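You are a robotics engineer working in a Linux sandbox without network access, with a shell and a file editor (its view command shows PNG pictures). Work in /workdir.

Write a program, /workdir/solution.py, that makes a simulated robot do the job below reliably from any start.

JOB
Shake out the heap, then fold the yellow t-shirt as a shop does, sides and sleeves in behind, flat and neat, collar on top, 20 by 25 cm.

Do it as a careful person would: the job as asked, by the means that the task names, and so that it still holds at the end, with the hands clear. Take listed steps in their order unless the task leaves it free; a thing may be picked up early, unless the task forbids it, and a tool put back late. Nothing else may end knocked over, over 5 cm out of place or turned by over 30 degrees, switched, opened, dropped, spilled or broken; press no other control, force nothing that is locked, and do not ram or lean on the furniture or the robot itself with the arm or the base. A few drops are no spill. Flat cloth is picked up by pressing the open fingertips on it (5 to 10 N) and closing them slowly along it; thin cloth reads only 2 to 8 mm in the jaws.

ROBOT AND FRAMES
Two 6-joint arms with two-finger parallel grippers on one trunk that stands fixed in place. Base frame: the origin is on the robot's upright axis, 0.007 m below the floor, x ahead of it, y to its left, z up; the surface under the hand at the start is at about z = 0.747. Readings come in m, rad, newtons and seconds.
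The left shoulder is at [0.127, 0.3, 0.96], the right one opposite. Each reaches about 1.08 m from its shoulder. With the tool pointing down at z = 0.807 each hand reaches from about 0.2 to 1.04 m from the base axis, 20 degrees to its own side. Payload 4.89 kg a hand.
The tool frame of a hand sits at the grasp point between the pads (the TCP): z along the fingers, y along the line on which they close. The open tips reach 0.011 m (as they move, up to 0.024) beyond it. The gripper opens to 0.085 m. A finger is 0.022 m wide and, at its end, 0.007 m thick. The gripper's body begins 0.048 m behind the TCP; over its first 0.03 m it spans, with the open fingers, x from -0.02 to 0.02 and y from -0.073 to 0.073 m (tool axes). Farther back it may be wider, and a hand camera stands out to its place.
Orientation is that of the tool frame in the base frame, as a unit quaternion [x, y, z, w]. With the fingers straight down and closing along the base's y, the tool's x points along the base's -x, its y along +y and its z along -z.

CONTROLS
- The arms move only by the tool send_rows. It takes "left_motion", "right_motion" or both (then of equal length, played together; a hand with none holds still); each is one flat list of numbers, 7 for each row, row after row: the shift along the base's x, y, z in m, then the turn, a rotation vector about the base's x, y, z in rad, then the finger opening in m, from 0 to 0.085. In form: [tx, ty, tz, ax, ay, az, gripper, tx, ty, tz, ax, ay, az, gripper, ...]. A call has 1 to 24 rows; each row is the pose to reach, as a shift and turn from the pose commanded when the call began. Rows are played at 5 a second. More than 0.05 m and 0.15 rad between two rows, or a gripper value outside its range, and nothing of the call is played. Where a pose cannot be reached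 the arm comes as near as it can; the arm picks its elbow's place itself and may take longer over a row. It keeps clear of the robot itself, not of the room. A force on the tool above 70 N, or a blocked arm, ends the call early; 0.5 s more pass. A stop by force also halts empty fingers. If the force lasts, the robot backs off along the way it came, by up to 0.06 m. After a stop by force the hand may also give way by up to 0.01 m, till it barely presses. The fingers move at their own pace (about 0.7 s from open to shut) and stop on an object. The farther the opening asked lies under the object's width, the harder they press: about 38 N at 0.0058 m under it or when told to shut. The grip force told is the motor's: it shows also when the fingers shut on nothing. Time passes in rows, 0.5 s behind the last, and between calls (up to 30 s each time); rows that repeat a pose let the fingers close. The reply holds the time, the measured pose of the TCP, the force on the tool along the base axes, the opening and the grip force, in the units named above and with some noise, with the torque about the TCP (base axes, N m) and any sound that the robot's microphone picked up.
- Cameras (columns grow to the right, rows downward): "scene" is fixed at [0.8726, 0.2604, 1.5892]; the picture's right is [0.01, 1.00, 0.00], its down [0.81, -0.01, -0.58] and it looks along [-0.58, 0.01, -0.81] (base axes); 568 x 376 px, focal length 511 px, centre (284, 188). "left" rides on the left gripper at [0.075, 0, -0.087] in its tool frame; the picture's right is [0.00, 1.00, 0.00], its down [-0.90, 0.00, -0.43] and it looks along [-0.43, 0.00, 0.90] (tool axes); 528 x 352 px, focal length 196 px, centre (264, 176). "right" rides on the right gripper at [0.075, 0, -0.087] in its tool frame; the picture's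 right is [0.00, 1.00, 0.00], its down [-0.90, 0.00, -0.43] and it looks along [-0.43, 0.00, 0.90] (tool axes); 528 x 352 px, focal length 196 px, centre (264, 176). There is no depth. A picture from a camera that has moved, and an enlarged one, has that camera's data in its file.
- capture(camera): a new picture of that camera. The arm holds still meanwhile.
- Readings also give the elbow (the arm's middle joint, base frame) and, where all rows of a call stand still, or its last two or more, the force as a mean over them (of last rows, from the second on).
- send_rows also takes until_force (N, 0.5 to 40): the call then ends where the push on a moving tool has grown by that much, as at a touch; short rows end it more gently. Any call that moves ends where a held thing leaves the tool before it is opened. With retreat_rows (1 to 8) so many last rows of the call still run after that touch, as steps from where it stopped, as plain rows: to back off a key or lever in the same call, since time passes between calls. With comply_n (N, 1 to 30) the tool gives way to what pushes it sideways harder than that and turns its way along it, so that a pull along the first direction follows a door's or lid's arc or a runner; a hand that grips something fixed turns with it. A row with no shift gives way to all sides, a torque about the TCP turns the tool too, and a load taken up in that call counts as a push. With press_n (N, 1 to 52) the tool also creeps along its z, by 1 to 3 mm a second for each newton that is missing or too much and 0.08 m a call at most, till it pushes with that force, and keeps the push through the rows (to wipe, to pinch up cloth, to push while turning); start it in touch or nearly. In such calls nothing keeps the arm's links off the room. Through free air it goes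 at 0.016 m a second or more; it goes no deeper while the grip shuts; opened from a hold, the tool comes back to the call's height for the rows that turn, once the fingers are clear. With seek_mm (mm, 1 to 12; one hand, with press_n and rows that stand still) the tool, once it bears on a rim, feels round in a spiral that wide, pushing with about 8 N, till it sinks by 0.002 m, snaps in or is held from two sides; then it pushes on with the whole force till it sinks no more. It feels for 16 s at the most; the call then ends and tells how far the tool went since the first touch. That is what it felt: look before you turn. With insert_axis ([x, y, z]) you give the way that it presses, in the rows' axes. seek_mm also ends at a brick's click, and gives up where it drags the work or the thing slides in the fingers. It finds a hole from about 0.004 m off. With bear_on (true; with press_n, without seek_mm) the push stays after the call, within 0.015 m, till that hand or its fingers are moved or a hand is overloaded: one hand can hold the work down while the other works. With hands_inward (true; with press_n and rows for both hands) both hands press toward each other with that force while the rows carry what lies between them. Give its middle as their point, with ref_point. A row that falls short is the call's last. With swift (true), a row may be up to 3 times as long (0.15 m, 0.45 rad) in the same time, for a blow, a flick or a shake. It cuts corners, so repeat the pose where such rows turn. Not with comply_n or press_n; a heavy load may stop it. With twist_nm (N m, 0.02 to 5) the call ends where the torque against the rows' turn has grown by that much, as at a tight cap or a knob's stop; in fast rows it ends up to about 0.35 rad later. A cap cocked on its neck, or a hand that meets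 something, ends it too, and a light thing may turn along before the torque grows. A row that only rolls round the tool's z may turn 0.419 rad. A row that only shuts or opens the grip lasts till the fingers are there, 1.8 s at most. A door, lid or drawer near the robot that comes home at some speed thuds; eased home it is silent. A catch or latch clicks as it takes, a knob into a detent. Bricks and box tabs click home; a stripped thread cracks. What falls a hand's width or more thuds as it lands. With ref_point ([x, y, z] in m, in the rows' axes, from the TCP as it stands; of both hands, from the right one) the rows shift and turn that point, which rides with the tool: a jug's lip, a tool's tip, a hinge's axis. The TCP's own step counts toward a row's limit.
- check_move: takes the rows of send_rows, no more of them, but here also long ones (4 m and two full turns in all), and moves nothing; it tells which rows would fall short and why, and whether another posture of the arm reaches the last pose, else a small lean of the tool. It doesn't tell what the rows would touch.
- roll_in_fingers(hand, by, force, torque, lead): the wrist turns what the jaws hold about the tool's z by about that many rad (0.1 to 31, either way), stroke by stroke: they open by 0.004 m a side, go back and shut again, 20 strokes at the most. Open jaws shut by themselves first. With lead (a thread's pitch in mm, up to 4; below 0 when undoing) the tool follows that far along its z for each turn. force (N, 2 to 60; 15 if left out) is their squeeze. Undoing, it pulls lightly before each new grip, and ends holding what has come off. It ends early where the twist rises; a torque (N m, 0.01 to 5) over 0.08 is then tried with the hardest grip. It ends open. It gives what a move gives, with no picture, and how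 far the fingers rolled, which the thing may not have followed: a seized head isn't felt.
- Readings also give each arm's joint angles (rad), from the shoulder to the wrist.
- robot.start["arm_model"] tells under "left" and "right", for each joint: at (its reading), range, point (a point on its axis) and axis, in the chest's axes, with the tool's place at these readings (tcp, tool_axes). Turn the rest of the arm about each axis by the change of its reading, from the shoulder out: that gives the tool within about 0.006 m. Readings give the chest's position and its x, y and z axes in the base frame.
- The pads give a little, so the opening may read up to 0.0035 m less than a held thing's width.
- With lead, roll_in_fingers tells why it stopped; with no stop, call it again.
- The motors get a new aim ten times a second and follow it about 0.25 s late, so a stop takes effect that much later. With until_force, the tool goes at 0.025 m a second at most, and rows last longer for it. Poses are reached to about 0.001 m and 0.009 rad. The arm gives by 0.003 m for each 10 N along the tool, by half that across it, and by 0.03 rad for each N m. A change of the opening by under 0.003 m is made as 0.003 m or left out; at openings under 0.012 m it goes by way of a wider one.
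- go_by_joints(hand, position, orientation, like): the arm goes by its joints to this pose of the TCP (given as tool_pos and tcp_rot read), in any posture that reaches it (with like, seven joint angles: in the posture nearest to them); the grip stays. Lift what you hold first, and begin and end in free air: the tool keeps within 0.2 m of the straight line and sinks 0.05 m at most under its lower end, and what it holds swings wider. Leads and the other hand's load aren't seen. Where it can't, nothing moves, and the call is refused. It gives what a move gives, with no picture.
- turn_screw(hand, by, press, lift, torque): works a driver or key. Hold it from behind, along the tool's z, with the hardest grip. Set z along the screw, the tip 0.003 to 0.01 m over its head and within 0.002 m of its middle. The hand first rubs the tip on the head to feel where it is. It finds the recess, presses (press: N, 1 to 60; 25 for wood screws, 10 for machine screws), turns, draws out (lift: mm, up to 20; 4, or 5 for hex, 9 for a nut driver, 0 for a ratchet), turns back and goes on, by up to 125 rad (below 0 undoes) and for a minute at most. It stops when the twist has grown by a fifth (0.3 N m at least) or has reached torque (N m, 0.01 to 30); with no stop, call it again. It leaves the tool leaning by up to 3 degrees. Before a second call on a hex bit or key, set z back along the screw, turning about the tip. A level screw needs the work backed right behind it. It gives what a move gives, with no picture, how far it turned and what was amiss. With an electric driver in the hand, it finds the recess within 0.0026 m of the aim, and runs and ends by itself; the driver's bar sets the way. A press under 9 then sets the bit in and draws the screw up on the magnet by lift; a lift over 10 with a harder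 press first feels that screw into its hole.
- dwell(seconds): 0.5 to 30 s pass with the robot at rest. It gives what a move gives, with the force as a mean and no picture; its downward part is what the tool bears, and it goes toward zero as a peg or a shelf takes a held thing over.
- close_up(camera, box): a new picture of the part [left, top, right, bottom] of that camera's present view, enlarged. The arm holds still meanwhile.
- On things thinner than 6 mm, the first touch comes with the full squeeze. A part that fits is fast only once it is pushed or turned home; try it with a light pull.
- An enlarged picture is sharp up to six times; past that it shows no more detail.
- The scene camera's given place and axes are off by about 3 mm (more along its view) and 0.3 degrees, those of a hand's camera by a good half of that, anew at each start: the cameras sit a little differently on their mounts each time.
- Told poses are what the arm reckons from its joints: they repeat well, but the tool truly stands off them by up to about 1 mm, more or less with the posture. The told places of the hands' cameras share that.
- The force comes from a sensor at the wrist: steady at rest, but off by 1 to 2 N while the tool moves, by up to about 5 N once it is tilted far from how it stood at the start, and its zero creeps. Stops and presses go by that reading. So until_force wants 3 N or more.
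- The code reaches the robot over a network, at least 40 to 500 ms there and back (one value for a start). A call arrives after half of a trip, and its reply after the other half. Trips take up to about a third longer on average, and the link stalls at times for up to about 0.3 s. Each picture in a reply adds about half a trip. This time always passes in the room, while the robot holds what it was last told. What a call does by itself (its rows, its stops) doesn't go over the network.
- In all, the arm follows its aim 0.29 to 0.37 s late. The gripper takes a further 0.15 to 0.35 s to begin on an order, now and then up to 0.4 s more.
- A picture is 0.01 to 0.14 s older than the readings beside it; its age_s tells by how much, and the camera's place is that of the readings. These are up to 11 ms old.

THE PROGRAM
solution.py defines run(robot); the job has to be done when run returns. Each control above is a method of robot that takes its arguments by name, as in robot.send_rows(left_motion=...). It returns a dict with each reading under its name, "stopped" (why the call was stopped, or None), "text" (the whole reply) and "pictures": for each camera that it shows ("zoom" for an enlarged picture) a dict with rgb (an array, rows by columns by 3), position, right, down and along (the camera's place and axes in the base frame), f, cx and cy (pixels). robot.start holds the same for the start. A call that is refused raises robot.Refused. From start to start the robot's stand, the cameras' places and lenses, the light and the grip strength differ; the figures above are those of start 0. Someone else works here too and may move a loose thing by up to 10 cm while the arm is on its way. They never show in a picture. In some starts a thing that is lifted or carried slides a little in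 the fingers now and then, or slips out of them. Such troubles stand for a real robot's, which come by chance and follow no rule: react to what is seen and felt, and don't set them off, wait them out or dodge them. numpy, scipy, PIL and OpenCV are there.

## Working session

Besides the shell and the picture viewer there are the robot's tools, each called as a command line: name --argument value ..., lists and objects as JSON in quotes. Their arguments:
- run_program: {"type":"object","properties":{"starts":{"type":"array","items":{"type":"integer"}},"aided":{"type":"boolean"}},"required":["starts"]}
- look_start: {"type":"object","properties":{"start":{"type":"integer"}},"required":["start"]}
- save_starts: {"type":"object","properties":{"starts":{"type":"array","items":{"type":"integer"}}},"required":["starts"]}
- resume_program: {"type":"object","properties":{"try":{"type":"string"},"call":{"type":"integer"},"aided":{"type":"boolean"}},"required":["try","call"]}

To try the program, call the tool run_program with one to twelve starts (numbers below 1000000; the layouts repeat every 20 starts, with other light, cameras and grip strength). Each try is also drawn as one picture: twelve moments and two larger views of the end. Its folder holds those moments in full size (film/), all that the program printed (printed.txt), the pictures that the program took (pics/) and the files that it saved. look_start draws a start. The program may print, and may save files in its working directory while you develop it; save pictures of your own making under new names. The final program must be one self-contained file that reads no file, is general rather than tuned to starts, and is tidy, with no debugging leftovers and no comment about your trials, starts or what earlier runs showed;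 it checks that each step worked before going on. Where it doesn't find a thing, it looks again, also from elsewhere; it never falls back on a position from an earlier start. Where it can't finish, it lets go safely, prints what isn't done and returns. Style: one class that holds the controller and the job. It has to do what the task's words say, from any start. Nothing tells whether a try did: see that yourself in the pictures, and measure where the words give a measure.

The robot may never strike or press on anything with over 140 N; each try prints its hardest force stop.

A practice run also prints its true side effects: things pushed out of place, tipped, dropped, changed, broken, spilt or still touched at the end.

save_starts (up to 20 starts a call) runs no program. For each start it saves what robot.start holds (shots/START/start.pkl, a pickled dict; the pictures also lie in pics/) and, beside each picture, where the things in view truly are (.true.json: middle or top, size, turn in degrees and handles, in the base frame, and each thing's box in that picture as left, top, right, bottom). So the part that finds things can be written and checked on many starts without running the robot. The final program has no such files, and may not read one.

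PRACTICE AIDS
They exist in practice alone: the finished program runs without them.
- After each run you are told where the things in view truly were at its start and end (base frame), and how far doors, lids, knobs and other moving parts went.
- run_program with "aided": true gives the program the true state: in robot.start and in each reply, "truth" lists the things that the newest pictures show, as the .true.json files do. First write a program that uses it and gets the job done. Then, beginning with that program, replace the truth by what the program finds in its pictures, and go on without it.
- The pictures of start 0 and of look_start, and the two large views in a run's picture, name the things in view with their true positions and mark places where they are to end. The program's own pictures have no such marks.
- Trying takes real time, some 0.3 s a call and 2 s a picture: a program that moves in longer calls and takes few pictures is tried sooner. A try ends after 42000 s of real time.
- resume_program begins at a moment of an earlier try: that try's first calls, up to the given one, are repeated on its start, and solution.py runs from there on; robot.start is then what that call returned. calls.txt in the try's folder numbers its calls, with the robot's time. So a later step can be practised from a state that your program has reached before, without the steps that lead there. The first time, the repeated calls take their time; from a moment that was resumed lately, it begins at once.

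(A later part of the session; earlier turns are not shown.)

```bash
cd /workdir; cat dev/job.py
```

```text
HEM, SLEEVE, SHOULDER = np.array([0.172, -0.465]), np.array([0.262, -0.107]), np.array([0.135, -0.033])
WIDTH, LENGTH = 0.20, 0.25
HOVER, HANG = 0.16, 0.53


class Job(See):
    # ---- looking
    def survey(self):
        self.move({h: [self.at(h, (0.36, 0.17 * SIDE[h]), 0.615, 0.0)] for h in HANDS}, fast=True, grips={h: 0.085 for h in HANDS})
        pics = [self.capture(h) for h in HANDS]
        self.find_table(pics)
        self.mid = np.clip(0.5 * self.to_table([0.6, 0, 0.75])[1], -0.13, 0.05)
        self.feel_table(self.cloth_mask(pics))
        self.find_table(pics)
        self.near = next((x for x in np.arange(0.14, 0.04, -0.01)
                          if not any(self.at(h, (x + 0.47, self.mid + 0.06 * SIDE[h]), TIP, 0.0)[4:].any() for h in HANDS)), 0.04)
        self.holds = []
        self.robot.note("table", self.origin, self.turn.as_rotvec(), self.half_width, "mid", self.mid, "near", self.near)

    def feel_table(self, mask):
        places = np.array(list(product((0.2, 0.25, 0.3, 0.35), np.arange(-0.36, -0.05, 0.03))))
        free = lookup(signed_distance(mask), self.to_cell(places))
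        place = places[np.argmax(np.minimum(free, 0.15) + 0.1 * places[:, 1])]
        self.move({"right": [self.at("right", place, 0.25, 0.0), self.at("right", place, 0.07, 0.0)]}, grips={"right": 0.035}, step=0.047)
        if not self.move({"right": [self.at("right", place, -0.02)]}, until_force=4.0):
            raise Trouble("the table's top was not felt")
        self.origin[2] += self.pose("right")[2] - TIP

    def lookouts(self):
        return {h: self.at(h, (self.near + 0.12, self.mid + 0.15 * SIDE[h]), 0.56, 0.0) for h in HANDS}

    def look(self, tag="look"):
        ways = {}
        for hand, lookout in self.lookouts().items():
            pose = self.pose(hand)
            ways[hand] = [self.at(hand, pose[:2], max(pose[2], HOVER)), lookout]
        self.move(ways, fast=True, grips={h: 0.085 for h in HANDS})
        self.pics = [self.capture(h) for h in HANDS]
        self.mask = self.cloth_mask(self.pics)
        if self.mask.sum() * PIXEL ** 2 < 0.008:
            raise Trouble("the shirt is not to be seen")
        self.field = signed_distance(self.mask)
        self.area = self.mask.sum() * PIXEL ** 2
        return self.mask

    def corners(self):
        """The corners of the seen outline: tip, the way inward and sharpness."""
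        outline, cloth = self.outline(self.mask), self.points(self.mask)
        disc = cv2.getStructuringElement(cv2.MORPH_ELLIPSE, (41, 41)).astype("f4")
        sharp = 1 - 2 * lookup(cv2.filter2D(self.mask.astype("f4"), -1, disc / disc.sum()), self.to_cell(outline))
        found = []
        for k in np.argsort(-sharp):
            if sharp[k] > 0.08 and all(np.linalg.norm(outline[k] - tip) > 0.06 for tip, _, _ in found):
                near = cloth[np.linalg.norm(cloth - outline[k], axis=1) < 0.05]
                found.append((outline[k], unit(near.mean(0) - outline[k]), sharp[k]))
        return found

    def drift(self, hand, spot):
        """How far the cloth round a spot lies from where it was last seen, as the hand above it sees it."""
        pic = self.capture(hand)
        self.hover_pic = pic
        tint = self.tint(pic)
        now = np.where(np.isnan(tint), 0, np.where(tint > 0.42, 1, -1)).astype("f4")
        col, row = np.round(self.to_cell(spot)).astype(int) + 100
        now = np.pad(now, 100)[row - 40:row + 41, col - 40:col + 41]
        was = np.pad(np.where(self.mask, 1, -1).astype("f4"), 100, constant_values=-1)[row - 60:row + 61, col - 60:col + 61]
        offsets = np.hypot(*(np.indices((41, 41)) - 20))
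        wrong = (1 - cv2.matchTemplate(was, now, cv2.TM_CCORR) / max(np.abs(now).sum(), 1)) / 2
        best = np.unravel_index(np.argmin(wrong + 0.001 * offsets), wrong.shape)
        return (np.array(best) - 20) * PIXEL, wrong[best]

    # ---- pinching
    def plan(self, spots, course, wish=None, free=False):
        """Gives each spot (place, way inward) a hand and a turn of the wrist, so that the arms have room all the way."""
        best = None
        for order in permutations(HANDS, len(spots)):
            for flips in product((0.0, np.pi), repeat=len(spots)):
                start, given = {}, {}
                for h, (xy, inward), flip in zip(order, spots, flips):
                    lean = self.at(h, xy, TIP, 0.0)[4:]
                    if free and np.linalg.norm(lean) > 0.06:
                        inward = unit(lean) * np.sign(lean @ inward)
                    start[h] = np.r_[xy, TIP, wrap(np.arctan2(inward[1], inward[0]) - np.pi / 2 + flip), lean]
                    given[h] = xy, inward
                ways = course(start, given)
                rest = {h: self.aside(h) for h in HANDS}
                steps = [{**rest, **start}] + [{**rest, **{h: w[k] for h, w in ways.items()}} for k in range(len(ways[order[0]]))]
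                steps.append({h: (self.pose(h) + 2 * (steps[0][h] + [0, 0, HOVER, 0, 0, 0])) / 3 for h in HANDS})
                room = min(self.room(step) for step in steps)
                tilt = max(abs(perp(given[h][1]) @ start[h][4:]) + 0.3 * np.linalg.norm(start[h][4:]) for h in order)
                score = min(room, 0.05) - 0.15 * tilt - 0.002 * sum(abs(start[h][3]) for h in order) + (wish(start) if wish else 0)
                if best is None or score > best["score"]:
                    best = dict(score=score, room=room, tilt=tilt, start=start, spots=given, course=course)
        return best

    def aside(self, hand):
        return self.at(hand, (self.near + 0.08, self.mid + 0.36 * SIDE[hand]), 0.35, 0.0)

    def pinch(self, plan, width=0.04, thick=0.008, shift=True, slack=0.015):
        start, spots = plan["start"], plan["spots"]
        self.robot.note("plan", "room", plan["room"], "tilt", plan["tilt"], {h: p.round(3).tolist() for h, p in start.items()})
        above = {h: [self.at(h, start[h][:2], HOVER, start[h][3]) if h in start else self.aside(h)] for h in HANDS}
        self.move(above, fast=True, grips={h: width for h in start})
        drifts = {h: self.drift(h, start[h][:2]) for h in start}
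        self.robot.note("drift", {h: (d.round(3).tolist(), round(float(w), 3)) for h, (d, w) in drifts.items()})
        if any(np.linalg.norm(d) > slack or wrong > 0.15 for d, wrong in drifts.values()) and not self.moved:
            self.moved = True
            return False
        self.moved = False
        self.drifts = {h: np.clip(d, -slack, slack) for h, (d, _) in drifts.items()}
        places = {h: start[h][:2] + self.drifts[h] for h in start}
        if self.move({h: [self.at(h, places[h], TIP + thick, start[h][3])] for h in start}):
            return False
        rows = {}
        for h in start:
            pose, inward = self.pose(h), np.r_[spots[h][1], 0, 0, 0, 0] * (width / 2 if shift else 0)
            rows[h] = [(pose, width)] * (2 + int(thick / 0.004)) + [(pose + k * inward, (1 - k) * width) for k in (0.3, 0.6, 1.0)]
        self.send(rows, press_n=7.0)
        if any(self.state[h + "_opening"] > 0.012 for h in start):
            self.state = self.robot.dwell(seconds=0.5)
        self.robot.note("pinched", {h: (round(float(self.pose(h)[2]), 4), self.state[h + "_opening"]) for h in start})
        return self.holding(start)

    def holding(self, hands):
        return all(self.state[h + "_opening"] > 0.0008 for h in hands)

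    def let_go(self):
        high = [h for h in HANDS if self.grip[h] == 0 and self.pose(h)[2] > 0.1]
        if high:
            self.move({h: [self.at(h, (self.near + 0.1, self.pose(h)[1]), 0.08)] for h in high}, fast=True)
        self.send({h: [(self.pose(h), max(self.grip[h], 0.05))] for h in HANDS})

    # ---- spreading
    def in_line(self, x, y, z, span, yaws, lean=0.0):
        return {h: self.at(h, (x, y + SIDE[h] * span / 2), z, yaws[h], (0.0, -lean)) for h in HANDS}

    def raising(self, start, x, y, span=None):
        """From the table to the hanging pose, with the line between the hands turned along the table's edge."""
        left, right = start["left"][:2], start["right"][:2]
        chord, centre = left - right, (left + right) / 2
        swing = wrap(np.pi / 2 - np.arctan2(chord[1], chord[0]))
        length = max(np.linalg.norm(chord) - 0.02, 0.13)
        ways = {h: [] for h in HANDS}
        for k, z in ((0.0, 0.10), (0.3, 0.30), (0.65, 0.45), (1.0, HANG)):
            half = turned(unit(chord), k * swing) * (length + k * k * (max(span or 0, length) - length)) / 2
            for h in HANDS:
                ways[h].append(self.at(h, centre + k * (np.array([x, y]) - centre) + SIDE[h] * half, z, start[h][3] + k * swing))
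        return ways

    def spread(self, spots, span=None, offset=0.0, flip=None, strict=False):
        """Takes the shirt at two spots, stretches and shakes it in the air and draws it down onto the table."""
        centre = self.points(self.mask).mean(0)

        def natural(start):
            body_far = perp(start["right"][:2] - start["left"][:2]) @ (centre - start["left"][:2]) > 0
            return flip is None or body_far != flip

        def toward(start):
            return natural(start) or not (strict and self.near > 0.1)

        def ends(start):
            first, last = (self.near + 0.52, self.near) if toward(start) else (self.near - 0.06, self.near + 0.45)
            first_is_left = np.linalg.norm(start["left"][:2] - spots[0][0]) < np.linalg.norm(start["right"][:2] - spots[0][0])
            return first, last, self.mid + (offset if first_is_left else -offset)

        def course(start, given):
            first, _, y = ends(start)
            return self.raising(start, first, y, span and span - 0.04)

        plan = self.plan(spots, course, lambda start: 0.06 * natural(start), True)
        if plan["room"] < -0.005 or plan["tilt"] > 0.25 or strict and toward(plan["start"]) and not natural(plan["start"]):
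            self.robot.note("no room", plan["room"], plan["tilt"])
            return None
        if not self.pinch(plan, slack=0.015 if self.area > 0.06 else 0.03):
            return False
        start = {h: self.pose(h) for h in HANDS}
        first, last, y = ends(start)
        ways = course(start, None)
        self.holds = []
        if self.send(self.rows(ways, 0.075, 0.3), swift=True) or not self.holding(HANDS):
            return False
        yaws = {h: ways[h][-1][3] for h in HANDS}
        self.robot.note("raised", {h: self.state[h + "_opening"] for h in HANDS}, "toward", toward(start))
        wide = {h: self.pose(h) for h in HANDS}
        for h in HANDS:
            wide[h][1] = y + SIDE[h] * (span + 0.06 if span else 0.6) / 2
        self.move({h: [wide[h]] for h in HANDS}, until_force=3.5)
        if not self.holding(HANDS):
            return False
        span = self.pose("left")[1] - self.pose("right")[1] - 0.02
        self.robot.note("span", span, self.state["left_ft_force"], self.state["right_ft_force"])
        way = np.sign(last - first)
        top, back = self.in_line(first, y, HANG, span, yaws), self.in_line(first + 0.09 * way, y, HANG + 0.07, span, yaws)
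        for h in HANDS:
            back[h][4:] = top[h][4:] = self.pose(h)[4:]
        if self.send({h: [(p[h], 0.0) for p in (top, back, back, top, top, back, back, top, top, top)] for h in HANDS}, swift=True):
            return False
        self.robot.capture(camera="scene")
        lean = np.clip((self.to_base([last, y, 0])[0] - 0.32) / 0.25, 0, 0.5) if way < 0 else 0.0
        steps = [self.in_line(first + k * (last - first), y, HANG + k * (TIP + 0.012 - HANG), span, yaws, k * lean) for k in (0.25, 0.5, 0.75, 1.0)]
        rows = self.rows({h: [s[h] for s in steps] for h in HANDS}, 0.06, 0.3)
        clear = self.in_line(last + 0.02 * way, y, 0.10, span, yaws, lean)
        for h in HANDS:
            rows[h] += [(steps[-1][h], 0.0), (steps[-1][h], 0.035), (clear[h], 0.035)]
        if self.send(rows, swift=True):
            return False
        self.holds = [steps[-1][min(HANDS, key=lambda h: np.linalg.norm(start[h][:2] - xy))][:2] for xy, _ in spots]
        return True

    def toss(self, spot):
        """Lifts the shirt at one spot, shakes it and draws it along the table."""
        def course(start, given):
            (h, pose), = start.items()
            return {h: [self.at(h, pose[:2], 0.25, pose[3]), self.at(h, (self.near + 0.25, self.mid - 0.15 * SIDE[h]), 0.66, 0.0)]}

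        plan = self.plan([spot], course)
        self.holds = []
        if not self.pinch(plan, slack=0.03):
            return False
        h, = plan["start"]
        ways = course({h: self.pose(h)}, None)
        rows, top = self.rows(ways, 0.08, 0.3), ways[h][-1]
        low = top + [0, 0.07 * SIDE[h], -0.10, 0.35, 0, 0]
        rows[h] += [(p, 0.0) for p in (top, low, low, top, top, low, low, top, top)]
        if self.send(rows, swift=True) or not self.holding([h]):
            return False
        end = self.at(h, (self.near + 0.12, self.mid + 0.28 * SIDE[h]), 0.05, 1.2 * SIDE[h])
        rows = self.rows({h: [end]}, 0.07, 0.3)
        rows[h] += [(end, 0.0), (end, 0.05)]
        return not self.send(rows, swift=True)

    def bare(self, lie, uv, gap=0.03):
        """Whether this point of the pattern is there on the table, with no other part of the shirt on or under it."""
        xy = self.from_pattern(lie, [uv])
        beyond, normal = self.beyond_fold(lie, xy)
        both = self.to_pattern(lie, np.vstack([xy, xy - 2 * beyond[:, None] * normal]))
        other = both[np.argmax(np.linalg.norm(both - uv, axis=1))]
        alone = beyond[0] < -1 or np.linalg.norm(other - uv) < 0.09 or self.outside_pattern(other[None])[0] > gap
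        return alone and abs(lookup(self.field, self.to_cell(xy))[0]) < 0.03

    def corner_at(self, lie, uv, corners):
        """The seen corner that is this corner of the pattern."""
        xy = self.from_pattern(lie, [uv])[0]
        tip, inward, _ = min(corners, key=lambda c: np.linalg.norm(c[0] - xy))
        return (tip, inward) if np.linalg.norm(tip - xy) < 0.04 and self.bare(lie, uv, 0.012) else None

    def known_pairs(self, lie, corners):
        """Pairs of spots from which the shirt hangs open: spots, their distance on the cloth, and their offset from its middle."""
        hems, sleeves = ([self.corner_at(lie, key * [s, 1], corners) for s in (1, -1)] for key in (HEM, SLEEVE))
        pairs = {}
        if all(hems):
            spots = [(tip + 0.018 * inward, inward) for tip, inward in hems]
            if self.square:
                spots = []
                for s, (tip, inward) in zip((1, -1), hems):
                    here, up, across = self.from_pattern(lie, (HEM + [(0, 0), (0, 0.01), (-0.01, 0)]) * [s, 1])
                    up = max((turned(inward, a) for a in (0.785, -0.785)), key=lambda d: d @ unit(up - here) - d @ unit(across - here))
                    spots.append((tip + 0.018 * inward + 0.008 * up, up))
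            pairs["hem"] = (spots, 0.30, 0.0)
        for name, hem, sleeve in zip(("side a", "side b"), hems, sleeves):
            if hem and sleeve:
                pairs[name] = ([(tip + 0.018 * inward, inward) for tip, inward in (hem, sleeve)], 0.33, 0.04)
        if all(self.bare(lie, SHOULDER * [s, 1]) for s in (1, -1)):
            spots = []
            for s in (1, -1):
                xy, below = self.from_pattern(lie, (SHOULDER + [(0, -0.025), (0, -0.035)]) * [s, 1])
                spots.append((xy, unit(below - xy)))
            pairs["shoulders"] = (spots, 0.27, 0.0)
        return pairs

    def likely_pairs(self, corners):
        """Pairs of seen corners, the most promising first."""
        scored = []
        for a, b in permutations(corners, 2):
            gap = np.linalg.norm(a[0] - b[0])
            score = gap + 0.3 * (a[2] + b[2]) - 0.15 * abs(a[0][0] - b[0][0])
            if self.holds:
                across = perp(unit(self.holds[0] - self.holds[1]))
                score = 3 * abs((a[0] - self.holds[0]) @ across) + 0.3 * (a[2] + b[2]) + (gap if self.tips == 0 else 0)
                for hold, weight in zip(self.holds, (self.tips >= 1, self.tips >= 2)):
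                    if weight and np.linalg.norm(b[0] - hold) < 0.07:
                        score += 0.5 - 0.5 * gap
            if gap > 0.15:
                scored.append((score, [(tip + 0.018 * inward, inward) for tip, inward, _ in (a, b)]))
        return [spots for _, spots in sorted(scored, key=lambda s: -s[0])]

    # ---- folding
    def turning(self, point, inward, height=1.0, lean=0.7, land=0.018):
        """The course that carries pinched edges over the line through a point, in the given direction."""
        def course(start, given):
            ways = {}
            for h, pose in start.items():
                edge = pose[:2] + (given[h][1] * self.fold_width / 2 if given else 0)
                reach = (point - edge) @ inward
                ways[h] = []
                for k in (0.15, 0.3, 0.45, 0.6, 0.75, 0.9, 1.0):
                    tilt = lean * k
                    tip = edge + inward * (reach - 0.003) * (1 - np.cos(np.pi * k))
                    z = height * reach * np.sin(np.pi * k) * 0.8 + land * k + 0.004
                    ways[h].append(self.at(h, tip + TIP * np.sin(tilt) * inward, z + TIP * np.cos(tilt), pose[3], tilt * perp(inward)))
            return ways
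        return course

    def tucking(self, inward, flap, back, drag):
        """The course that lifts a fold line, so that the flap hangs, and lays it down with the flap beneath."""
        def course(start, given):
            ways, top = {}, flap + 0.03
            steps = [(0.25 * back, 0.4 * top, 0), (0.6 * back, 0.8 * top, 0), (back, top, 0), (back + 0.001, top, 0.2),
                     (0.5 * (back - drag), 0.5 * top, 0.45), (-drag, 0.014, 0.7)]
            for h, pose in start.items():
                ways[h] = [self.at(h, pose[:2] + along * inward, z + TIP * np.cos(tilt), pose[3], -tilt * perp(inward)) for along, z, tilt in steps]
            return ways
        return course

    def fold(self, spots, course, onward, thick, shift=True):
        plan = self.plan(spots, course)
        if not self.pinch(plan, self.fold_width, thick, shift):
            return False
        ways = course({h: self.pose(h) for h in HANDS}, None)
        rows = self.rows(ways, 0.03, 0.13)
        for h in HANDS:
            end = ways[h][-1]
            rows[h] += [(end, 0.0), (end, 0.028)]
            for a, z in ((0.025, 0.005), (0.045, 0.025), (0.055, 0.06)):
                last = rows[h][-1][0]
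                pose = self.at(h, end[:2] + onward * a, end[2] + z, end[3], last[4:])
                pose[4:] = last[4:] + (pose[4:] - last[4:]) * min(1, 0.13 / max(np.linalg.norm(pose[4:] - last[4:]), 1e-6))
                rows[h].append((pose, 0.028))
        return not self.send(rows)

    def side_fold(self, lie, s, line, face_up, second=False):
        """Spots, course and the way to leave for folding one side in along a line (a point and the way inward)."""
        point, inward = line
        if face_up:
            spots = [(xy + ((point - xy) @ inward) * inward, inward) for xy in self.from_pattern(lie, [(0.1 * s, -0.04), (0.1 * s, -0.448)])]
            return spots, self.tucking(inward, 0.15, 0.15, -0.005 if second else 0.03), -inward, 0.002, False
        grab = self.fold_width / 2 + 0.002
        sleeve = (0.262 - grab, -0.112) if self.at_tip else (0.232 - grab, -0.148)
        spots = [(xy, inward) for xy in self.from_pattern(lie, np.array([sleeve, (0.172 - grab, -0.447)]) * [s, 1])]
        return spots, self.turning(point, inward), inward, 0.002, True

    def last_fold(self, top, axis, width, face_up):
        if face_up:
            spots = [(top - (LENGTH - 0.008) * axis + t * (width / 2 - 0.018) * perp(axis), axis) for t in (1, -1)]
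            return spots, self.tucking(axis, 0.235, 0.17, 0.10), -axis, 0.008, False
        spots = [(top - (0.024 + self.fold_width / 2) * axis + t * 0.075 * perp(axis), -axis) for t in (1, -1)]
        return spots, self.turning(top - LENGTH * axis, -axis, 0.7, 0.6, 0.03), -axis, 0.006, True

    def edge_line(self, point, inward):
        """The straight edge of the mask near a line."""
        outline = self.outline(self.mask)
        along, depth = (outline - point) @ perp(inward), (outline - point) @ inward
        lo, hi = np.percentile(along, [0, 100])
        marks = np.linspace(lo + 0.06, hi - 0.05, 20)
        edge = [depth[np.abs(along - m) < 0.01].min() for m in marks]
        slope, offset = np.polyfit(marks, edge, 1)
        return point + offset * inward, unit(inward - slope * perp(inward)), np.abs(edge - slope * marks - offset).max()

    def packet(self, axis):
        """Centre, axis, length and width of the mask, and how well it fills that rectangle."""
        cloth = self.points(self.mask)
        angle = np.radians(cv2.minAreaRect(cloth.astype("f4"))[2])
        axis = max((turned(np.array([1.0, 0]), angle + k * np.pi / 2) for k in range(4)), key=lambda d: d @ axis)
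        (a, b), (c, d) = (np.percentile(cloth @ way, [0.05, 99.95]) for way in (axis, perp(axis)))
        return (a + b) / 2 * axis + (c + d) / 2 * perp(axis), axis, b - a, d - c, self.area / ((b - a) * (d - c))

    def show(self, tag, marks=(), lie=None):
        polys = [] if lie is None else [self.from_pattern(lie, along_outline(PATTERN, 200))]
        save_view(self, tag, self.pics, self.mask, marks, polys)

    def zoom(self, xy, size, tag):
        pic = self.pics[0]
        u, v = self.project(pic, self.to_base([*xy, 0.0]))
        half = size * pic["f"] / np.linalg.norm(self.to_base([*xy, 0.0]) - pic["position"])
        box = [max(u - 1.5 * half, 0), max(v - half, 0), min(u + 1.5 * half, 527), min(v + half, 351)]
        close = self.robot.close_up(camera="left", box=[int(b) for b in box])["pictures"]["zoom"]
        pickle.dump(dict(pic=close, turn=self.turn.as_rotvec(), origin=self.origin, truth=self.robot.truth, xy=xy, lie=getattr(self, "lie", None)), open(f"z{self.robot.n:03d}_{tag}.pkl", "wb"))
        cv2.imwrite(f"z{self.robot.n:03d}_{tag}.png", close["rgb"][..., ::-1])
        return close

    def fold_up(self, lie, face_up):
        across, axis = turned(np.array([1.0, 0]), lie[2]), turned(np.array([0, 1.0]), lie[2])
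        centre = self.from_pattern(lie, [MIDDLE])[0]
        s = 1 if across[0] > 0 else -1
        line = centre + s * across * WIDTH / 2, -s * across
        folds = [self.side_fold(lie, t, (centre + t * across * WIDTH / 2, -t * across), face_up) for t in (s, -s)]
        plans = [self.plan(*f[:2]) for f in folds + [self.last_fold(self.from_pattern(lie, [(0, 0.007)])[0], axis, WIDTH, face_up)]]
        self.robot.note("fold plans", [(round(float(p["room"]), 3), round(float(p["tilt"]), 2)) for p in plans])
        if any(p["room"] < -0.005 or p["tilt"] > 0.16 for p in plans):
            return None
        self.robot.note("FOLD face_up", face_up)
        if not self.fold(*folds[0]):
            return False
        self.look()
        point, inward, bend = self.edge_line(*line)
        seed = np.r_[lie[:3], np.arctan2(-inward[1], -inward[0]), -inward @ point]
        cost, lie = self.refine(self.mask, seed)
        self.robot.note("first fold: off", (point - line[0]) @ line[1], "turn", float(line[1] @ perp(inward)), "bend", bend, "cost", cost,
                        "u", float((lie[:2] - point) @ inward))
        flat = np.r_[lie[:3], 0, 9]
        second = self.side_fold(flat, -s, (point + WIDTH * inward, -inward), face_up, True)
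        self.show("fold1", [xy for xy, _ in second[0]], lie); self.zoom(lie[:2], 0.28, "fold1")
        if cost > 0.012 or not self.fold(*second):
            return False
        self.look()
        centre, axis, length, width, fill = self.packet(axis)
        self.robot.note("second fold", length, width, fill)
        last = self.last_fold(centre + axis * length / 2, axis, width, face_up)
        self.show("fold2", [xy for xy, _ in last[0]]); self.zoom(centre, 0.28, "fold2")
        if width > 0.27 or not self.fold(*last):
            return False
        self.look()
        centre, axis, length, width, fill = self.packet(axis)
        self.robot.note("DONE", length, width, fill)
        self.show("fold3"); self.zoom(centre, 0.18, "fold3")
        return True

    def face_up(self):
        c = np.array(self.robot.truth["own_corners"])[:, :2]
        return bool(perp(c[2] - c[0]) @ (c[3] - c[1]) > 0)

    def go(self):
        k = STARTS.index(self.robot.number) if self.robot.number in STARTS else 0
        self.square, insist, self.at_tip, self.fold_width = k % 2 == 0, k % 3 == 0, k // 2 % 2 == 0, (0.04, 0.03)[k // 4 % 2]
        self.robot.note("variant square", self.square, "insist", insist, "at_tip", self.at_tip, self.fold_width)
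        self.moved, self.tips, best, stale, last = False, 0, 0.0, 0, None
        self.survey()
        for attempt in range(20):
            self.look()
            corners, fits = self.corners(), self.fit(self.mask)
            cost, lie = fits[0]
            flat_cost, flat = next(f for f in fits if f[1][4] > 5)
            is_flat = flat_cost < 0.0045 and all(self.corner_at(flat, key * [s, 1], corners) for key in (HEM, SLEEVE) for s in (1, -1))
            self.robot.note("LOOK area", self.area, "cost", cost, "flat", flat_cost, is_flat, "open", self.robot.truth and self.robot.truth["lies_open"])
            flip = None
            if flat_cost < 0.008:
                self.lie = flat
                self.zoom(self.from_pattern(flat, [(0, -0.04)])[0], 0.09, "neck")
            if is_flat:
                lie, face_up = flat, self.face_up()
                self.show("flat", [], lie); self.zoom(lie[:2], 0.28, "flat")
                if not insist or (last == "hem" and not face_up) or self.state["time_s"] > CAP:
                    done = self.fold_up(lie, face_up)
                    if done:
                        return
                    if done is False:
                        self.let_go()
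                        continue
                flip = face_up
            if self.state["time_s"] > CAP:
                self.show("end", [], lie)
                return
            stale = 0 if self.area > best + 0.005 or is_flat else stale + 1
            best = max(best, self.area)
            pairs = self.known_pairs(lie, corners) if cost < 0.007 else {}
            if not is_flat and last == "hem" and flat_cost < 0.008:
                pairs = dict(sorted(pairs.items(), key=lambda p: p[0] == "hem"))
            options = [(name, *pair) for name, pair in pairs.items()] + [("corners", spots, None, 0.0) for spots in self.likely_pairs(corners)[:6]]
            done = None
            if stale < 3 or pairs:
                for name, spots, span, offset in options:
                    self.robot.note("TRY", name)
                    self.show(name.replace(" ", ""), [xy for xy, _ in spots], lie if cost < 0.01 else None)
                    had_holds = bool(self.holds)
                    done = self.spread(spots, span, offset, flip, name == 'hem')
                    if done is not None:
                        last = name
                        self.tips = (2 if name != "corners" else self.tips + had_holds) if done else 0
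                        break
            if done is None:
                tip, inward, _ = corners[np.random.default_rng(attempt).integers(min(len(corners), 4))]
                self.robot.note("TOSS"); self.show("toss", [tip])
                done, best, stale, self.tips, last = self.toss((tip + 0.018 * inward, inward)), 0.0, 0, 0, None
            if not done:
                self.robot.note("FAILED")
                self.let_go()


STARTS = [0, 1, 2, 3, 4, 5, 6, 10, 11, 13, 14, 7]
CAP = 135


def run(robot):
    Job(Spy(robot)).go()
```

```bash
cd /workdir; cat dev/t_flat.py dev/t_body.py dev/lib.py dev/seq.py dev/mock.py; ls runs/008_start0
```

```text
import sys,time; sys.path.insert(0,'/workdir/dev')
from lib import *
m=sol(); tiles=[]; want=sys.argv[2]; lo=float(sys.argv[3]) if len(sys.argv)>3 else 0.7
for run in sorted(glob.glob('/workdir/runs/'+sys.argv[1]),key=lambda f:int(re.search(r'start(\d+)',f).group(1))):
    fs=sorted(glob.glob(run+'/v*.pkl'))
    for a,f in zip(fs,fs[1:]):
        k,d=load(f,m.Job)
        if not re.search(want,a.split('/')[-1]) or d['truth']['lies_open']<lo: continue
        rgb=np.mean([k.top_view(p)[0] for p in d['pics'][:1]],0).astype('u1'); mask=k.cloth_mask(d['pics']); r,c=np.argwhere(mask).mean(0).astype(int)
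        t=np.pad(rgb,((160,160),(160,160),(0,0)))[r+5:r+315,c+5:c+315]
        t=cv2.resize(t,None,fx=1.25,fy=1.25,interpolation=cv2.INTER_CUBIC); t=np.clip(t*(200/np.percentile(t[...,0],97)),0,255).astype('u1')
        cv2.putText(t,f"{run.split('start')[1]} {f.split('/')[-1][:4]} {d['truth']['lies_open']} top{1000*(d['truth']['top_z']-d['origin'][2]):.0f}",(5,20),0,0.6,(255,0,0),2); tiles.append(t)
grid(tiles,5); print(len(tiles))
import sys,time; sys.path.insert(0,'/workdir/dev')
from lib import *
m=sol(); tiles=[]
for run in sorted(glob.glob('/workdir/runs/'+sys.argv[1]),key=lambda f:int(re.search(r'start(\d+)',f).group(1))):
    fs=sorted(glob.glob(run+'/v*.pkl'))
    for a,f in zip(fs,fs[1:]):
        k,d=load(f,m.Job)
        if d['truth']['lies_open']<0.7: continue
        mask=k.cloth_mask(d['pics']); c,flat=next(x for x in k.fit(mask) if x[1][4]>5); lie,off=k.fit_body(mask,flat)
        uv=k.to_pattern(lie,k.outline(mask)); s=(uv[:,1]<-0.23)&(uv[:,1]>-0.41); h=(uv[:,1]<-0.3)&(abs(uv[:,0])<0.14)
        T=k.to_pattern(lie,np.array([k.to_table(p)[:2] for p in d['truth']['own_corners']+[d['truth']['neck']]]))
        print(run.split('start')[1],f.split('/')[-1][:4],a.split('_')[-1][:-4],d['truth']['lies_open'],round(c*1000,1),(off*1000).round(),'w',round(2*abs(uv[s,0]).mean(),3),'hem',uv[h,1].mean().round(3),'ang',round(np.degrees(m.wrap(lie[2]+np.pi/2))),(T*1000).round().astype(int).tolist())
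import pickle,sys,glob,re,numpy as np,cv2,importlib.util
from scipy.spatial.transform import Rotation as Rot
from PIL import Image
sys.path.insert(0,'/workdir/dev')
class R:
    start=pickle.load(open('/workdir/shots/0/start.pkl','rb'))
    class Refused(Exception): pass
    def note(s,*a): pass
def load(f,cls):
    d=pickle.load(open(f,'rb')); k=cls(R()); k.turn=Rot.from_rotvec(d['turn']); k.origin=d['origin'].copy(); return k,d
def sol(path='/workdir/solution.py'):
    spec=importlib.util.spec_from_file_location('sol',path); m=importlib.util.module_from_spec(spec); spec.loader.exec_module(m); return m
def grid(tiles,cols,name='/workdir/dev/o.png'):
    h=max(t.shape[0] for t in tiles); w=max(t.shape[1] for t in tiles); M=np.zeros((h*((len(tiles)+cols-1)//cols),w*cols,3),'u1')
    for k,t in enumerate(tiles): M[(k//cols)*h:(k//cols)*h+t.shape[0],(k%cols)*w:(k%cols)*w+t.shape[1]]=t
    Image.fromarray(M).save(name)
import sys,glob,re,numpy as np
from PIL import Image
# seq.py runglob fileglob scale : one row for each start
sc=float(sys.argv[3]); rows=[]
for run in sorted(sum([glob.glob('/workdir/runs/'+r) for r in sys.argv[1].split(',')],[]),key=lambda f:int(re.search(r'start(\d+)',f).group(1))):
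    row=[]
    for f in sorted(sum([glob.glob(run+'/'+p) for p in sys.argv[2].split(',')],[])):
        i=Image.open(f).convert('RGB')
        if i.size==(680,430):
            t=i.crop((0,406,330,428)); i=i.crop((170,85,560,420)); i.paste(t,(0,0))
        row.append(i.resize((int(i.width*sc),int(i.height*sc)),Image.LANCZOS))
    if row: rows.append(row)
w=max(i.width for r in rows for i in r); h=max(i.height for r in rows for i in r)
M=Image.new('RGB',(w*max(map(len,rows)),h*len(rows)))
for y,r in enumerate(rows):
    for x,i in enumerate(r): M.paste(i,(x*w,y*h))
M.save('/workdir/dev/o.png'); print(M.size)
"""Offline stand-in for the robot: row limits, reach, room; the cloth is an ideal sheet."""
import pickle, sys, os, json, numpy as np, cv2, importlib.util
from scipy.spatial.transform import Rotation as Rot
TAB={0:(4.25,.268,.18),1:(4.25,.288,.172),2:(-7.25,.42,.112),4:(-11,.328,-.074),5:(-9.75,.328,-.068),6:(-8.75,.364,-.04),7:(9.5,.284,.18),10:(-9,.3,-.04),11:(0,.196,.162),12:(-1,.204,.186),13:(10.25,.316,.154),14:(-4.75,.348,.108),3:(-4,.36,.13)}
def load():
    spec=importlib.util.spec_from_file_location('sol','/workdir/solution.py'); m=importlib.util.module_from_spec(spec); spec.loader.exec_module(m); return m
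M=load(); HANDS=M.HANDS; unit,perp=M.unit,M.perp
g=np.stack(np.meshgrid(np.arange(-.27,.27,.004),np.arange(-.47,.01,.004)),-1).reshape(-1,2)
G=np.array([p for p in g if cv2.pointPolygonTest(M.PATTERN.astype('f4'),tuple(map(float,p)),True)>0.001])
G=np.vstack([[(-.172,-.465),(.172,-.465),(.262,-.107),(-.262,-.107),(0,0)],G])
def refl(P,p,n):
    d=(P-p)@n; return P-2*np.maximum(d,0)[:,None]*n
class Mock:
    class Refused(Exception): pass
    def __init__(s,n,seed=0):
        s.start=pickle.load(open(f'/workdir/shots/{n}/start.pkl','rb')); s.st={k:v for k,v in s.start.items() if k not in('pictures',)}
        y,near,c=TAB[n]; s.k=M.Job(s); s.k.turn=Rot.from_euler('z',y,degrees=True); s.k.origin=s.k.turn.apply([near,c,0.742]); s.k.half_width=.675
        s.n=0; s.warn=[]; s.mins=dict(room=9,stretch=0); s.rng=np.random.default_rng(n+100*seed); s.held={}; s.awake=0
        P=G.copy()
        for i in range(3): P=refl(P,P.mean(0),unit(s.rng.normal(size=2)))
        s.P=P-P.mean(0)+(.3,0); s.track=[]
    def reply(s,**kw):
        B=s.k.to_base(np.c_[s.P[:5],np.zeros(5)]).round(3).tolist()
        return {**s.st,'text':'','pictures':{},'stopped':None,'truth':[dict(name='shirt',own_corners=B[:4],neck=B[4],lies_open=0)],**kw}
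    def audit(s):
        s.k.state=s.st; poses={h:s.k.pose(h) for h in HANDS}
        for h in HANDS:
            J,st=s.k.joints(h,poses[h]); s.mins['stretch']=max(s.mins['stretch'],st)
            if st>0.812: s.warn.append((s.n,h,'reach',round(st,3)))
            if st<0.15: s.warn.append((s.n,h,'folded',round(st,3)))
            c,r=s.k.body(h,poses[h])
            if (c[:,2]-r)[np.arange(len(r))!=12].min()<0.005: s.warn.append((s.n,h,'low',round((c[:,2]-r).min(),3)))
        r=s.k.room(poses); s.mins['room']=min(s.mins['room'],r)
        if r<0.0: s.warn.append((s.n,'room',round(r,3)))
        return poses
    def release(s,poses):
        H=list(s.held); top=max(t[H[0]][2] for t in s.track); end={h:poses[h][:2] for h in H}; way=unit(np.mean([end[h]-s.track[-4][h][:2] for h in H],0))
        if top>0.4 and len(H)==2:
            a,b=(G[s.held[h][0]] for h in H); n=perp(unit(b-a)); n*=-np.sign(((G-a)@n).mean()); P=refl(G,a+0.03*n,n)
            e=unit(end[H[1]]-end[H[0]]); m=perp(e)*np.sign(perp(e)@way)
            s.P=(end[H[0]]+end[H[1]])/2+np.outer((P-(a+b)/2)@unit(b-a),e)+np.outer((P-a)@n,m)
        elif top>0.4:
            a=G[s.held[H[0]][0]]; d=G-a; u=unit(d.mean(0)); s.P=end[H[0]]-np.outer(np.linalg.norm(d,axis=1),way)+np.outer(0.4*d@perp(u),perp(way))
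        else:
            st={h:s.held[h][1] for h in H}; mv=np.mean([end[h]-st[h] for h in H],0); c=np.mean(list(st.values()),0)
            if abs(s.held[H[0]][2])<0.005:
                s.P=refl(s.P,c,way)+mv
            else: s.P=refl(s.P,c+mv/2-0.008*way,-way)
        s.held={}; s.track=[]
    def send_rows(s,left_motion=None,right_motion=None,swift=False,until_force=None,press_n=None,**kw):
        s.n+=1; R_={h:np.array(m).reshape(-1,7) for h,m in (('left',left_motion),('right',right_motion)) if m is not None}
        n=len(next(iter(R_.values()))); assert 1<=n<=24 and all(len(m)==n for m in R_.values())
        k=3 if swift else 1; P={h:(np.array(s.st[h+'_tool_pos']),Rot.from_quat(s.st[h+'_tcp_rot'])) for h in R_}; stopped=None
        for h,m in R_.items():
            mm=np.vstack([np.zeros(7),m]); R=Rot.from_rotvec(mm[:,3:6])
            assert np.linalg.norm(np.diff(mm[:,:3],axis=0),axis=1).max()<=0.05*k,('step',s.n,np.linalg.norm(np.diff(mm[:,:3],axis=0),axis=1))
            assert (R[1:]*R[:-1].inv()).magnitude().max()<=0.15*k,('turn',s.n,(R[1:]*R[:-1].inv()).magnitude())
            assert m[:,6].min()>=0 and m[:,6].max()<=0.085
        was=bool(s.held)
        for i in range(n):
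            for h,m in R_.items():
                p=P[h][0]+m[i,:3]
                if p[2]<0.742+0.023:
                    if until_force: stopped='touch'
                    elif p[2]<0.742+0.018: s.warn.append((s.n,h,'ram',round(p[2],3)))
                    p[2]=0.742+0.023
                s.st[h+'_tool_pos']=p.tolist(); s.st[h+'_tcp_rot']=(Rot.from_rotvec(m[i,3:6])*P[h][1]).as_quat().tolist(); s.st[h+'_opening']=max(m[i,6],0.004)
            poses=s.audit()
            for h,m in R_.items():
                if press_n and m[i,6]==0 and h not in s.held:
                    d=np.linalg.norm(s.P-s.k.to_table(P[h][0])[:2],axis=1)
                    if d.min()>0.01: s.st[h+'_opening']=0.0; s.warn.append((s.n,h,'miss',round(d.min(),3)))
                    else: s.held[h]=(np.argmin(d+0.002*s.rng.random(len(d))),poses[h][:2],np.linalg.norm(m[i,:3]))
            if s.held:
                s.track.append(poses)
                if any(m[i,6]>0.01 for h,m in R_.items() if h in s.held):
                    if len(s.track)>4: s.release(poses)
                    s.held={}; s.track=[]
            if until_force and len(s.held)==2 and np.linalg.norm(poses['left'][:2]-poses['right'][:2])>np.linalg.norm(G[s.held['left'][0]]-G[s.held['right'][0]]): stopped='taut'
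            if stopped: break
        dt=0.2*(i+1)*(9 if until_force else 1)+0.8+(0.8 if press_n else 0); s.st['time_s']=round(s.st['time_s']+dt,1); s.awake+=dt*(was or bool(s.held))
        return s.reply(stopped=stopped)
    def dwell(s,seconds): s.n+=1; return s.reply()
    def picture(s,camera,box=None):
        if camera=='scene': return dict(s.start['pictures']['scene'])
        R=Rot.from_quat(s.st[camera+'_tcp_rot']); p=dict(position=np.array(s.st[camera+'_tool_pos'])+R.apply([.075,0,-.087]),right=R.apply([0,1,0]),down=R.apply([-.9024,0,-.4307]),along=R.apply([-.4307,0,.9024]),f=196.,cx=264.,cy=176.,rgb=np.zeros((352,528,3),'u1'))
        h,w=p['rgb'].shape[:2]
        if box is not None:
            z=min(w/(box[2]-box[0]),h/(box[3]-box[1])); p.update(f=p['f']*z,cx=w/2-((box[0]+box[2])/2-p['cx'])*z,cy=h/2-((box[1]+box[3])/2-p['cy'])*z)
        u,v=np.meshgrid(np.arange(w),np.arange(h)); d=p['along']+(u[...,None]-p['cx'])/p['f']*p['right']+(v[...,None]-p['cy'])/p['f']*p['down']
        t=(0.742-p['position'][2])/np.minimum(d[...,2],-1e-3); X=s.k.to_table((p['position']+t[...,None]*d).reshape(-1,3)).reshape(h,w,3)
        im=np.full((h,w,3),90,'u1'); x,y=X[...,0],X[...,1]
        im[(x>-0.005)&(x<0.805)&(abs(y)<0.68)]=(140,70,30); im[(x>0.005)&(x<0.795)&(abs(y)<0.67)]=(160,165,175)
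        m=np.zeros(s.k.SHAPE,'u1'); c=s.k.to_cell(s.P).round().astype(int); m[c[:,1].clip(0,429),c[:,0].clip(0,679)]=1; m=cv2.dilate(m,np.ones((3,3),'u1'))
        c=s.k.to_cell(X[...,:2]).astype('f4'); im[cv2.remap(m,c[...,0],c[...,1],cv2.INTER_NEAREST)>0]=(180,135,25)
        p['rgb']=im; return p
    def capture(s,camera): s.n+=1; return s.reply(pictures={camera:s.picture(camera)})
    def close_up(s,camera,box): s.n+=1; return s.reply(pictures={'zoom':s.picture(camera,box)})
def trial(n,seed=0):
    d=f'/tmp/mock/start{n}'; os.system(f'rm -rf {d}'); os.makedirs(d,exist_ok=True); os.chdir(d); r=Mock(n,seed); M.run(r)
    seen={}
    for w in r.warn: seen[w[:-1]]=w[-1]
    print(n,'sim',r.st['time_s'],'awake',round(r.awake),'calls',r.n,{k:round(float(v),3) for k,v in r.mins.items()},[(*k,float(v)) for k,v in seen.items()][:8])
    if os.path.exists('log.txt'): print('   ',' | '.join(l.strip()[:60] for l in open('log.txt') if l.split()[0] in('TRY','TOSS','FOLD','DONE','FAILED','no','fold')))
if __name__=='__main__':
    for n in map(int,sys.argv[1:]): trial(n,int(os.environ.get('SEED',0)))
calls.txt
film.png
log.txt
printed.txt
solution.py
v008_corners.pkl
v008_corners.png
v021_corners.pkl
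v021_corners.png
v034_corners.pkl
v034_corners.png
v047_corners.pkl
v047_corners.png
v060_hem.pkl
v060_hem.png
v073_end.pkl
v073_end.png
```

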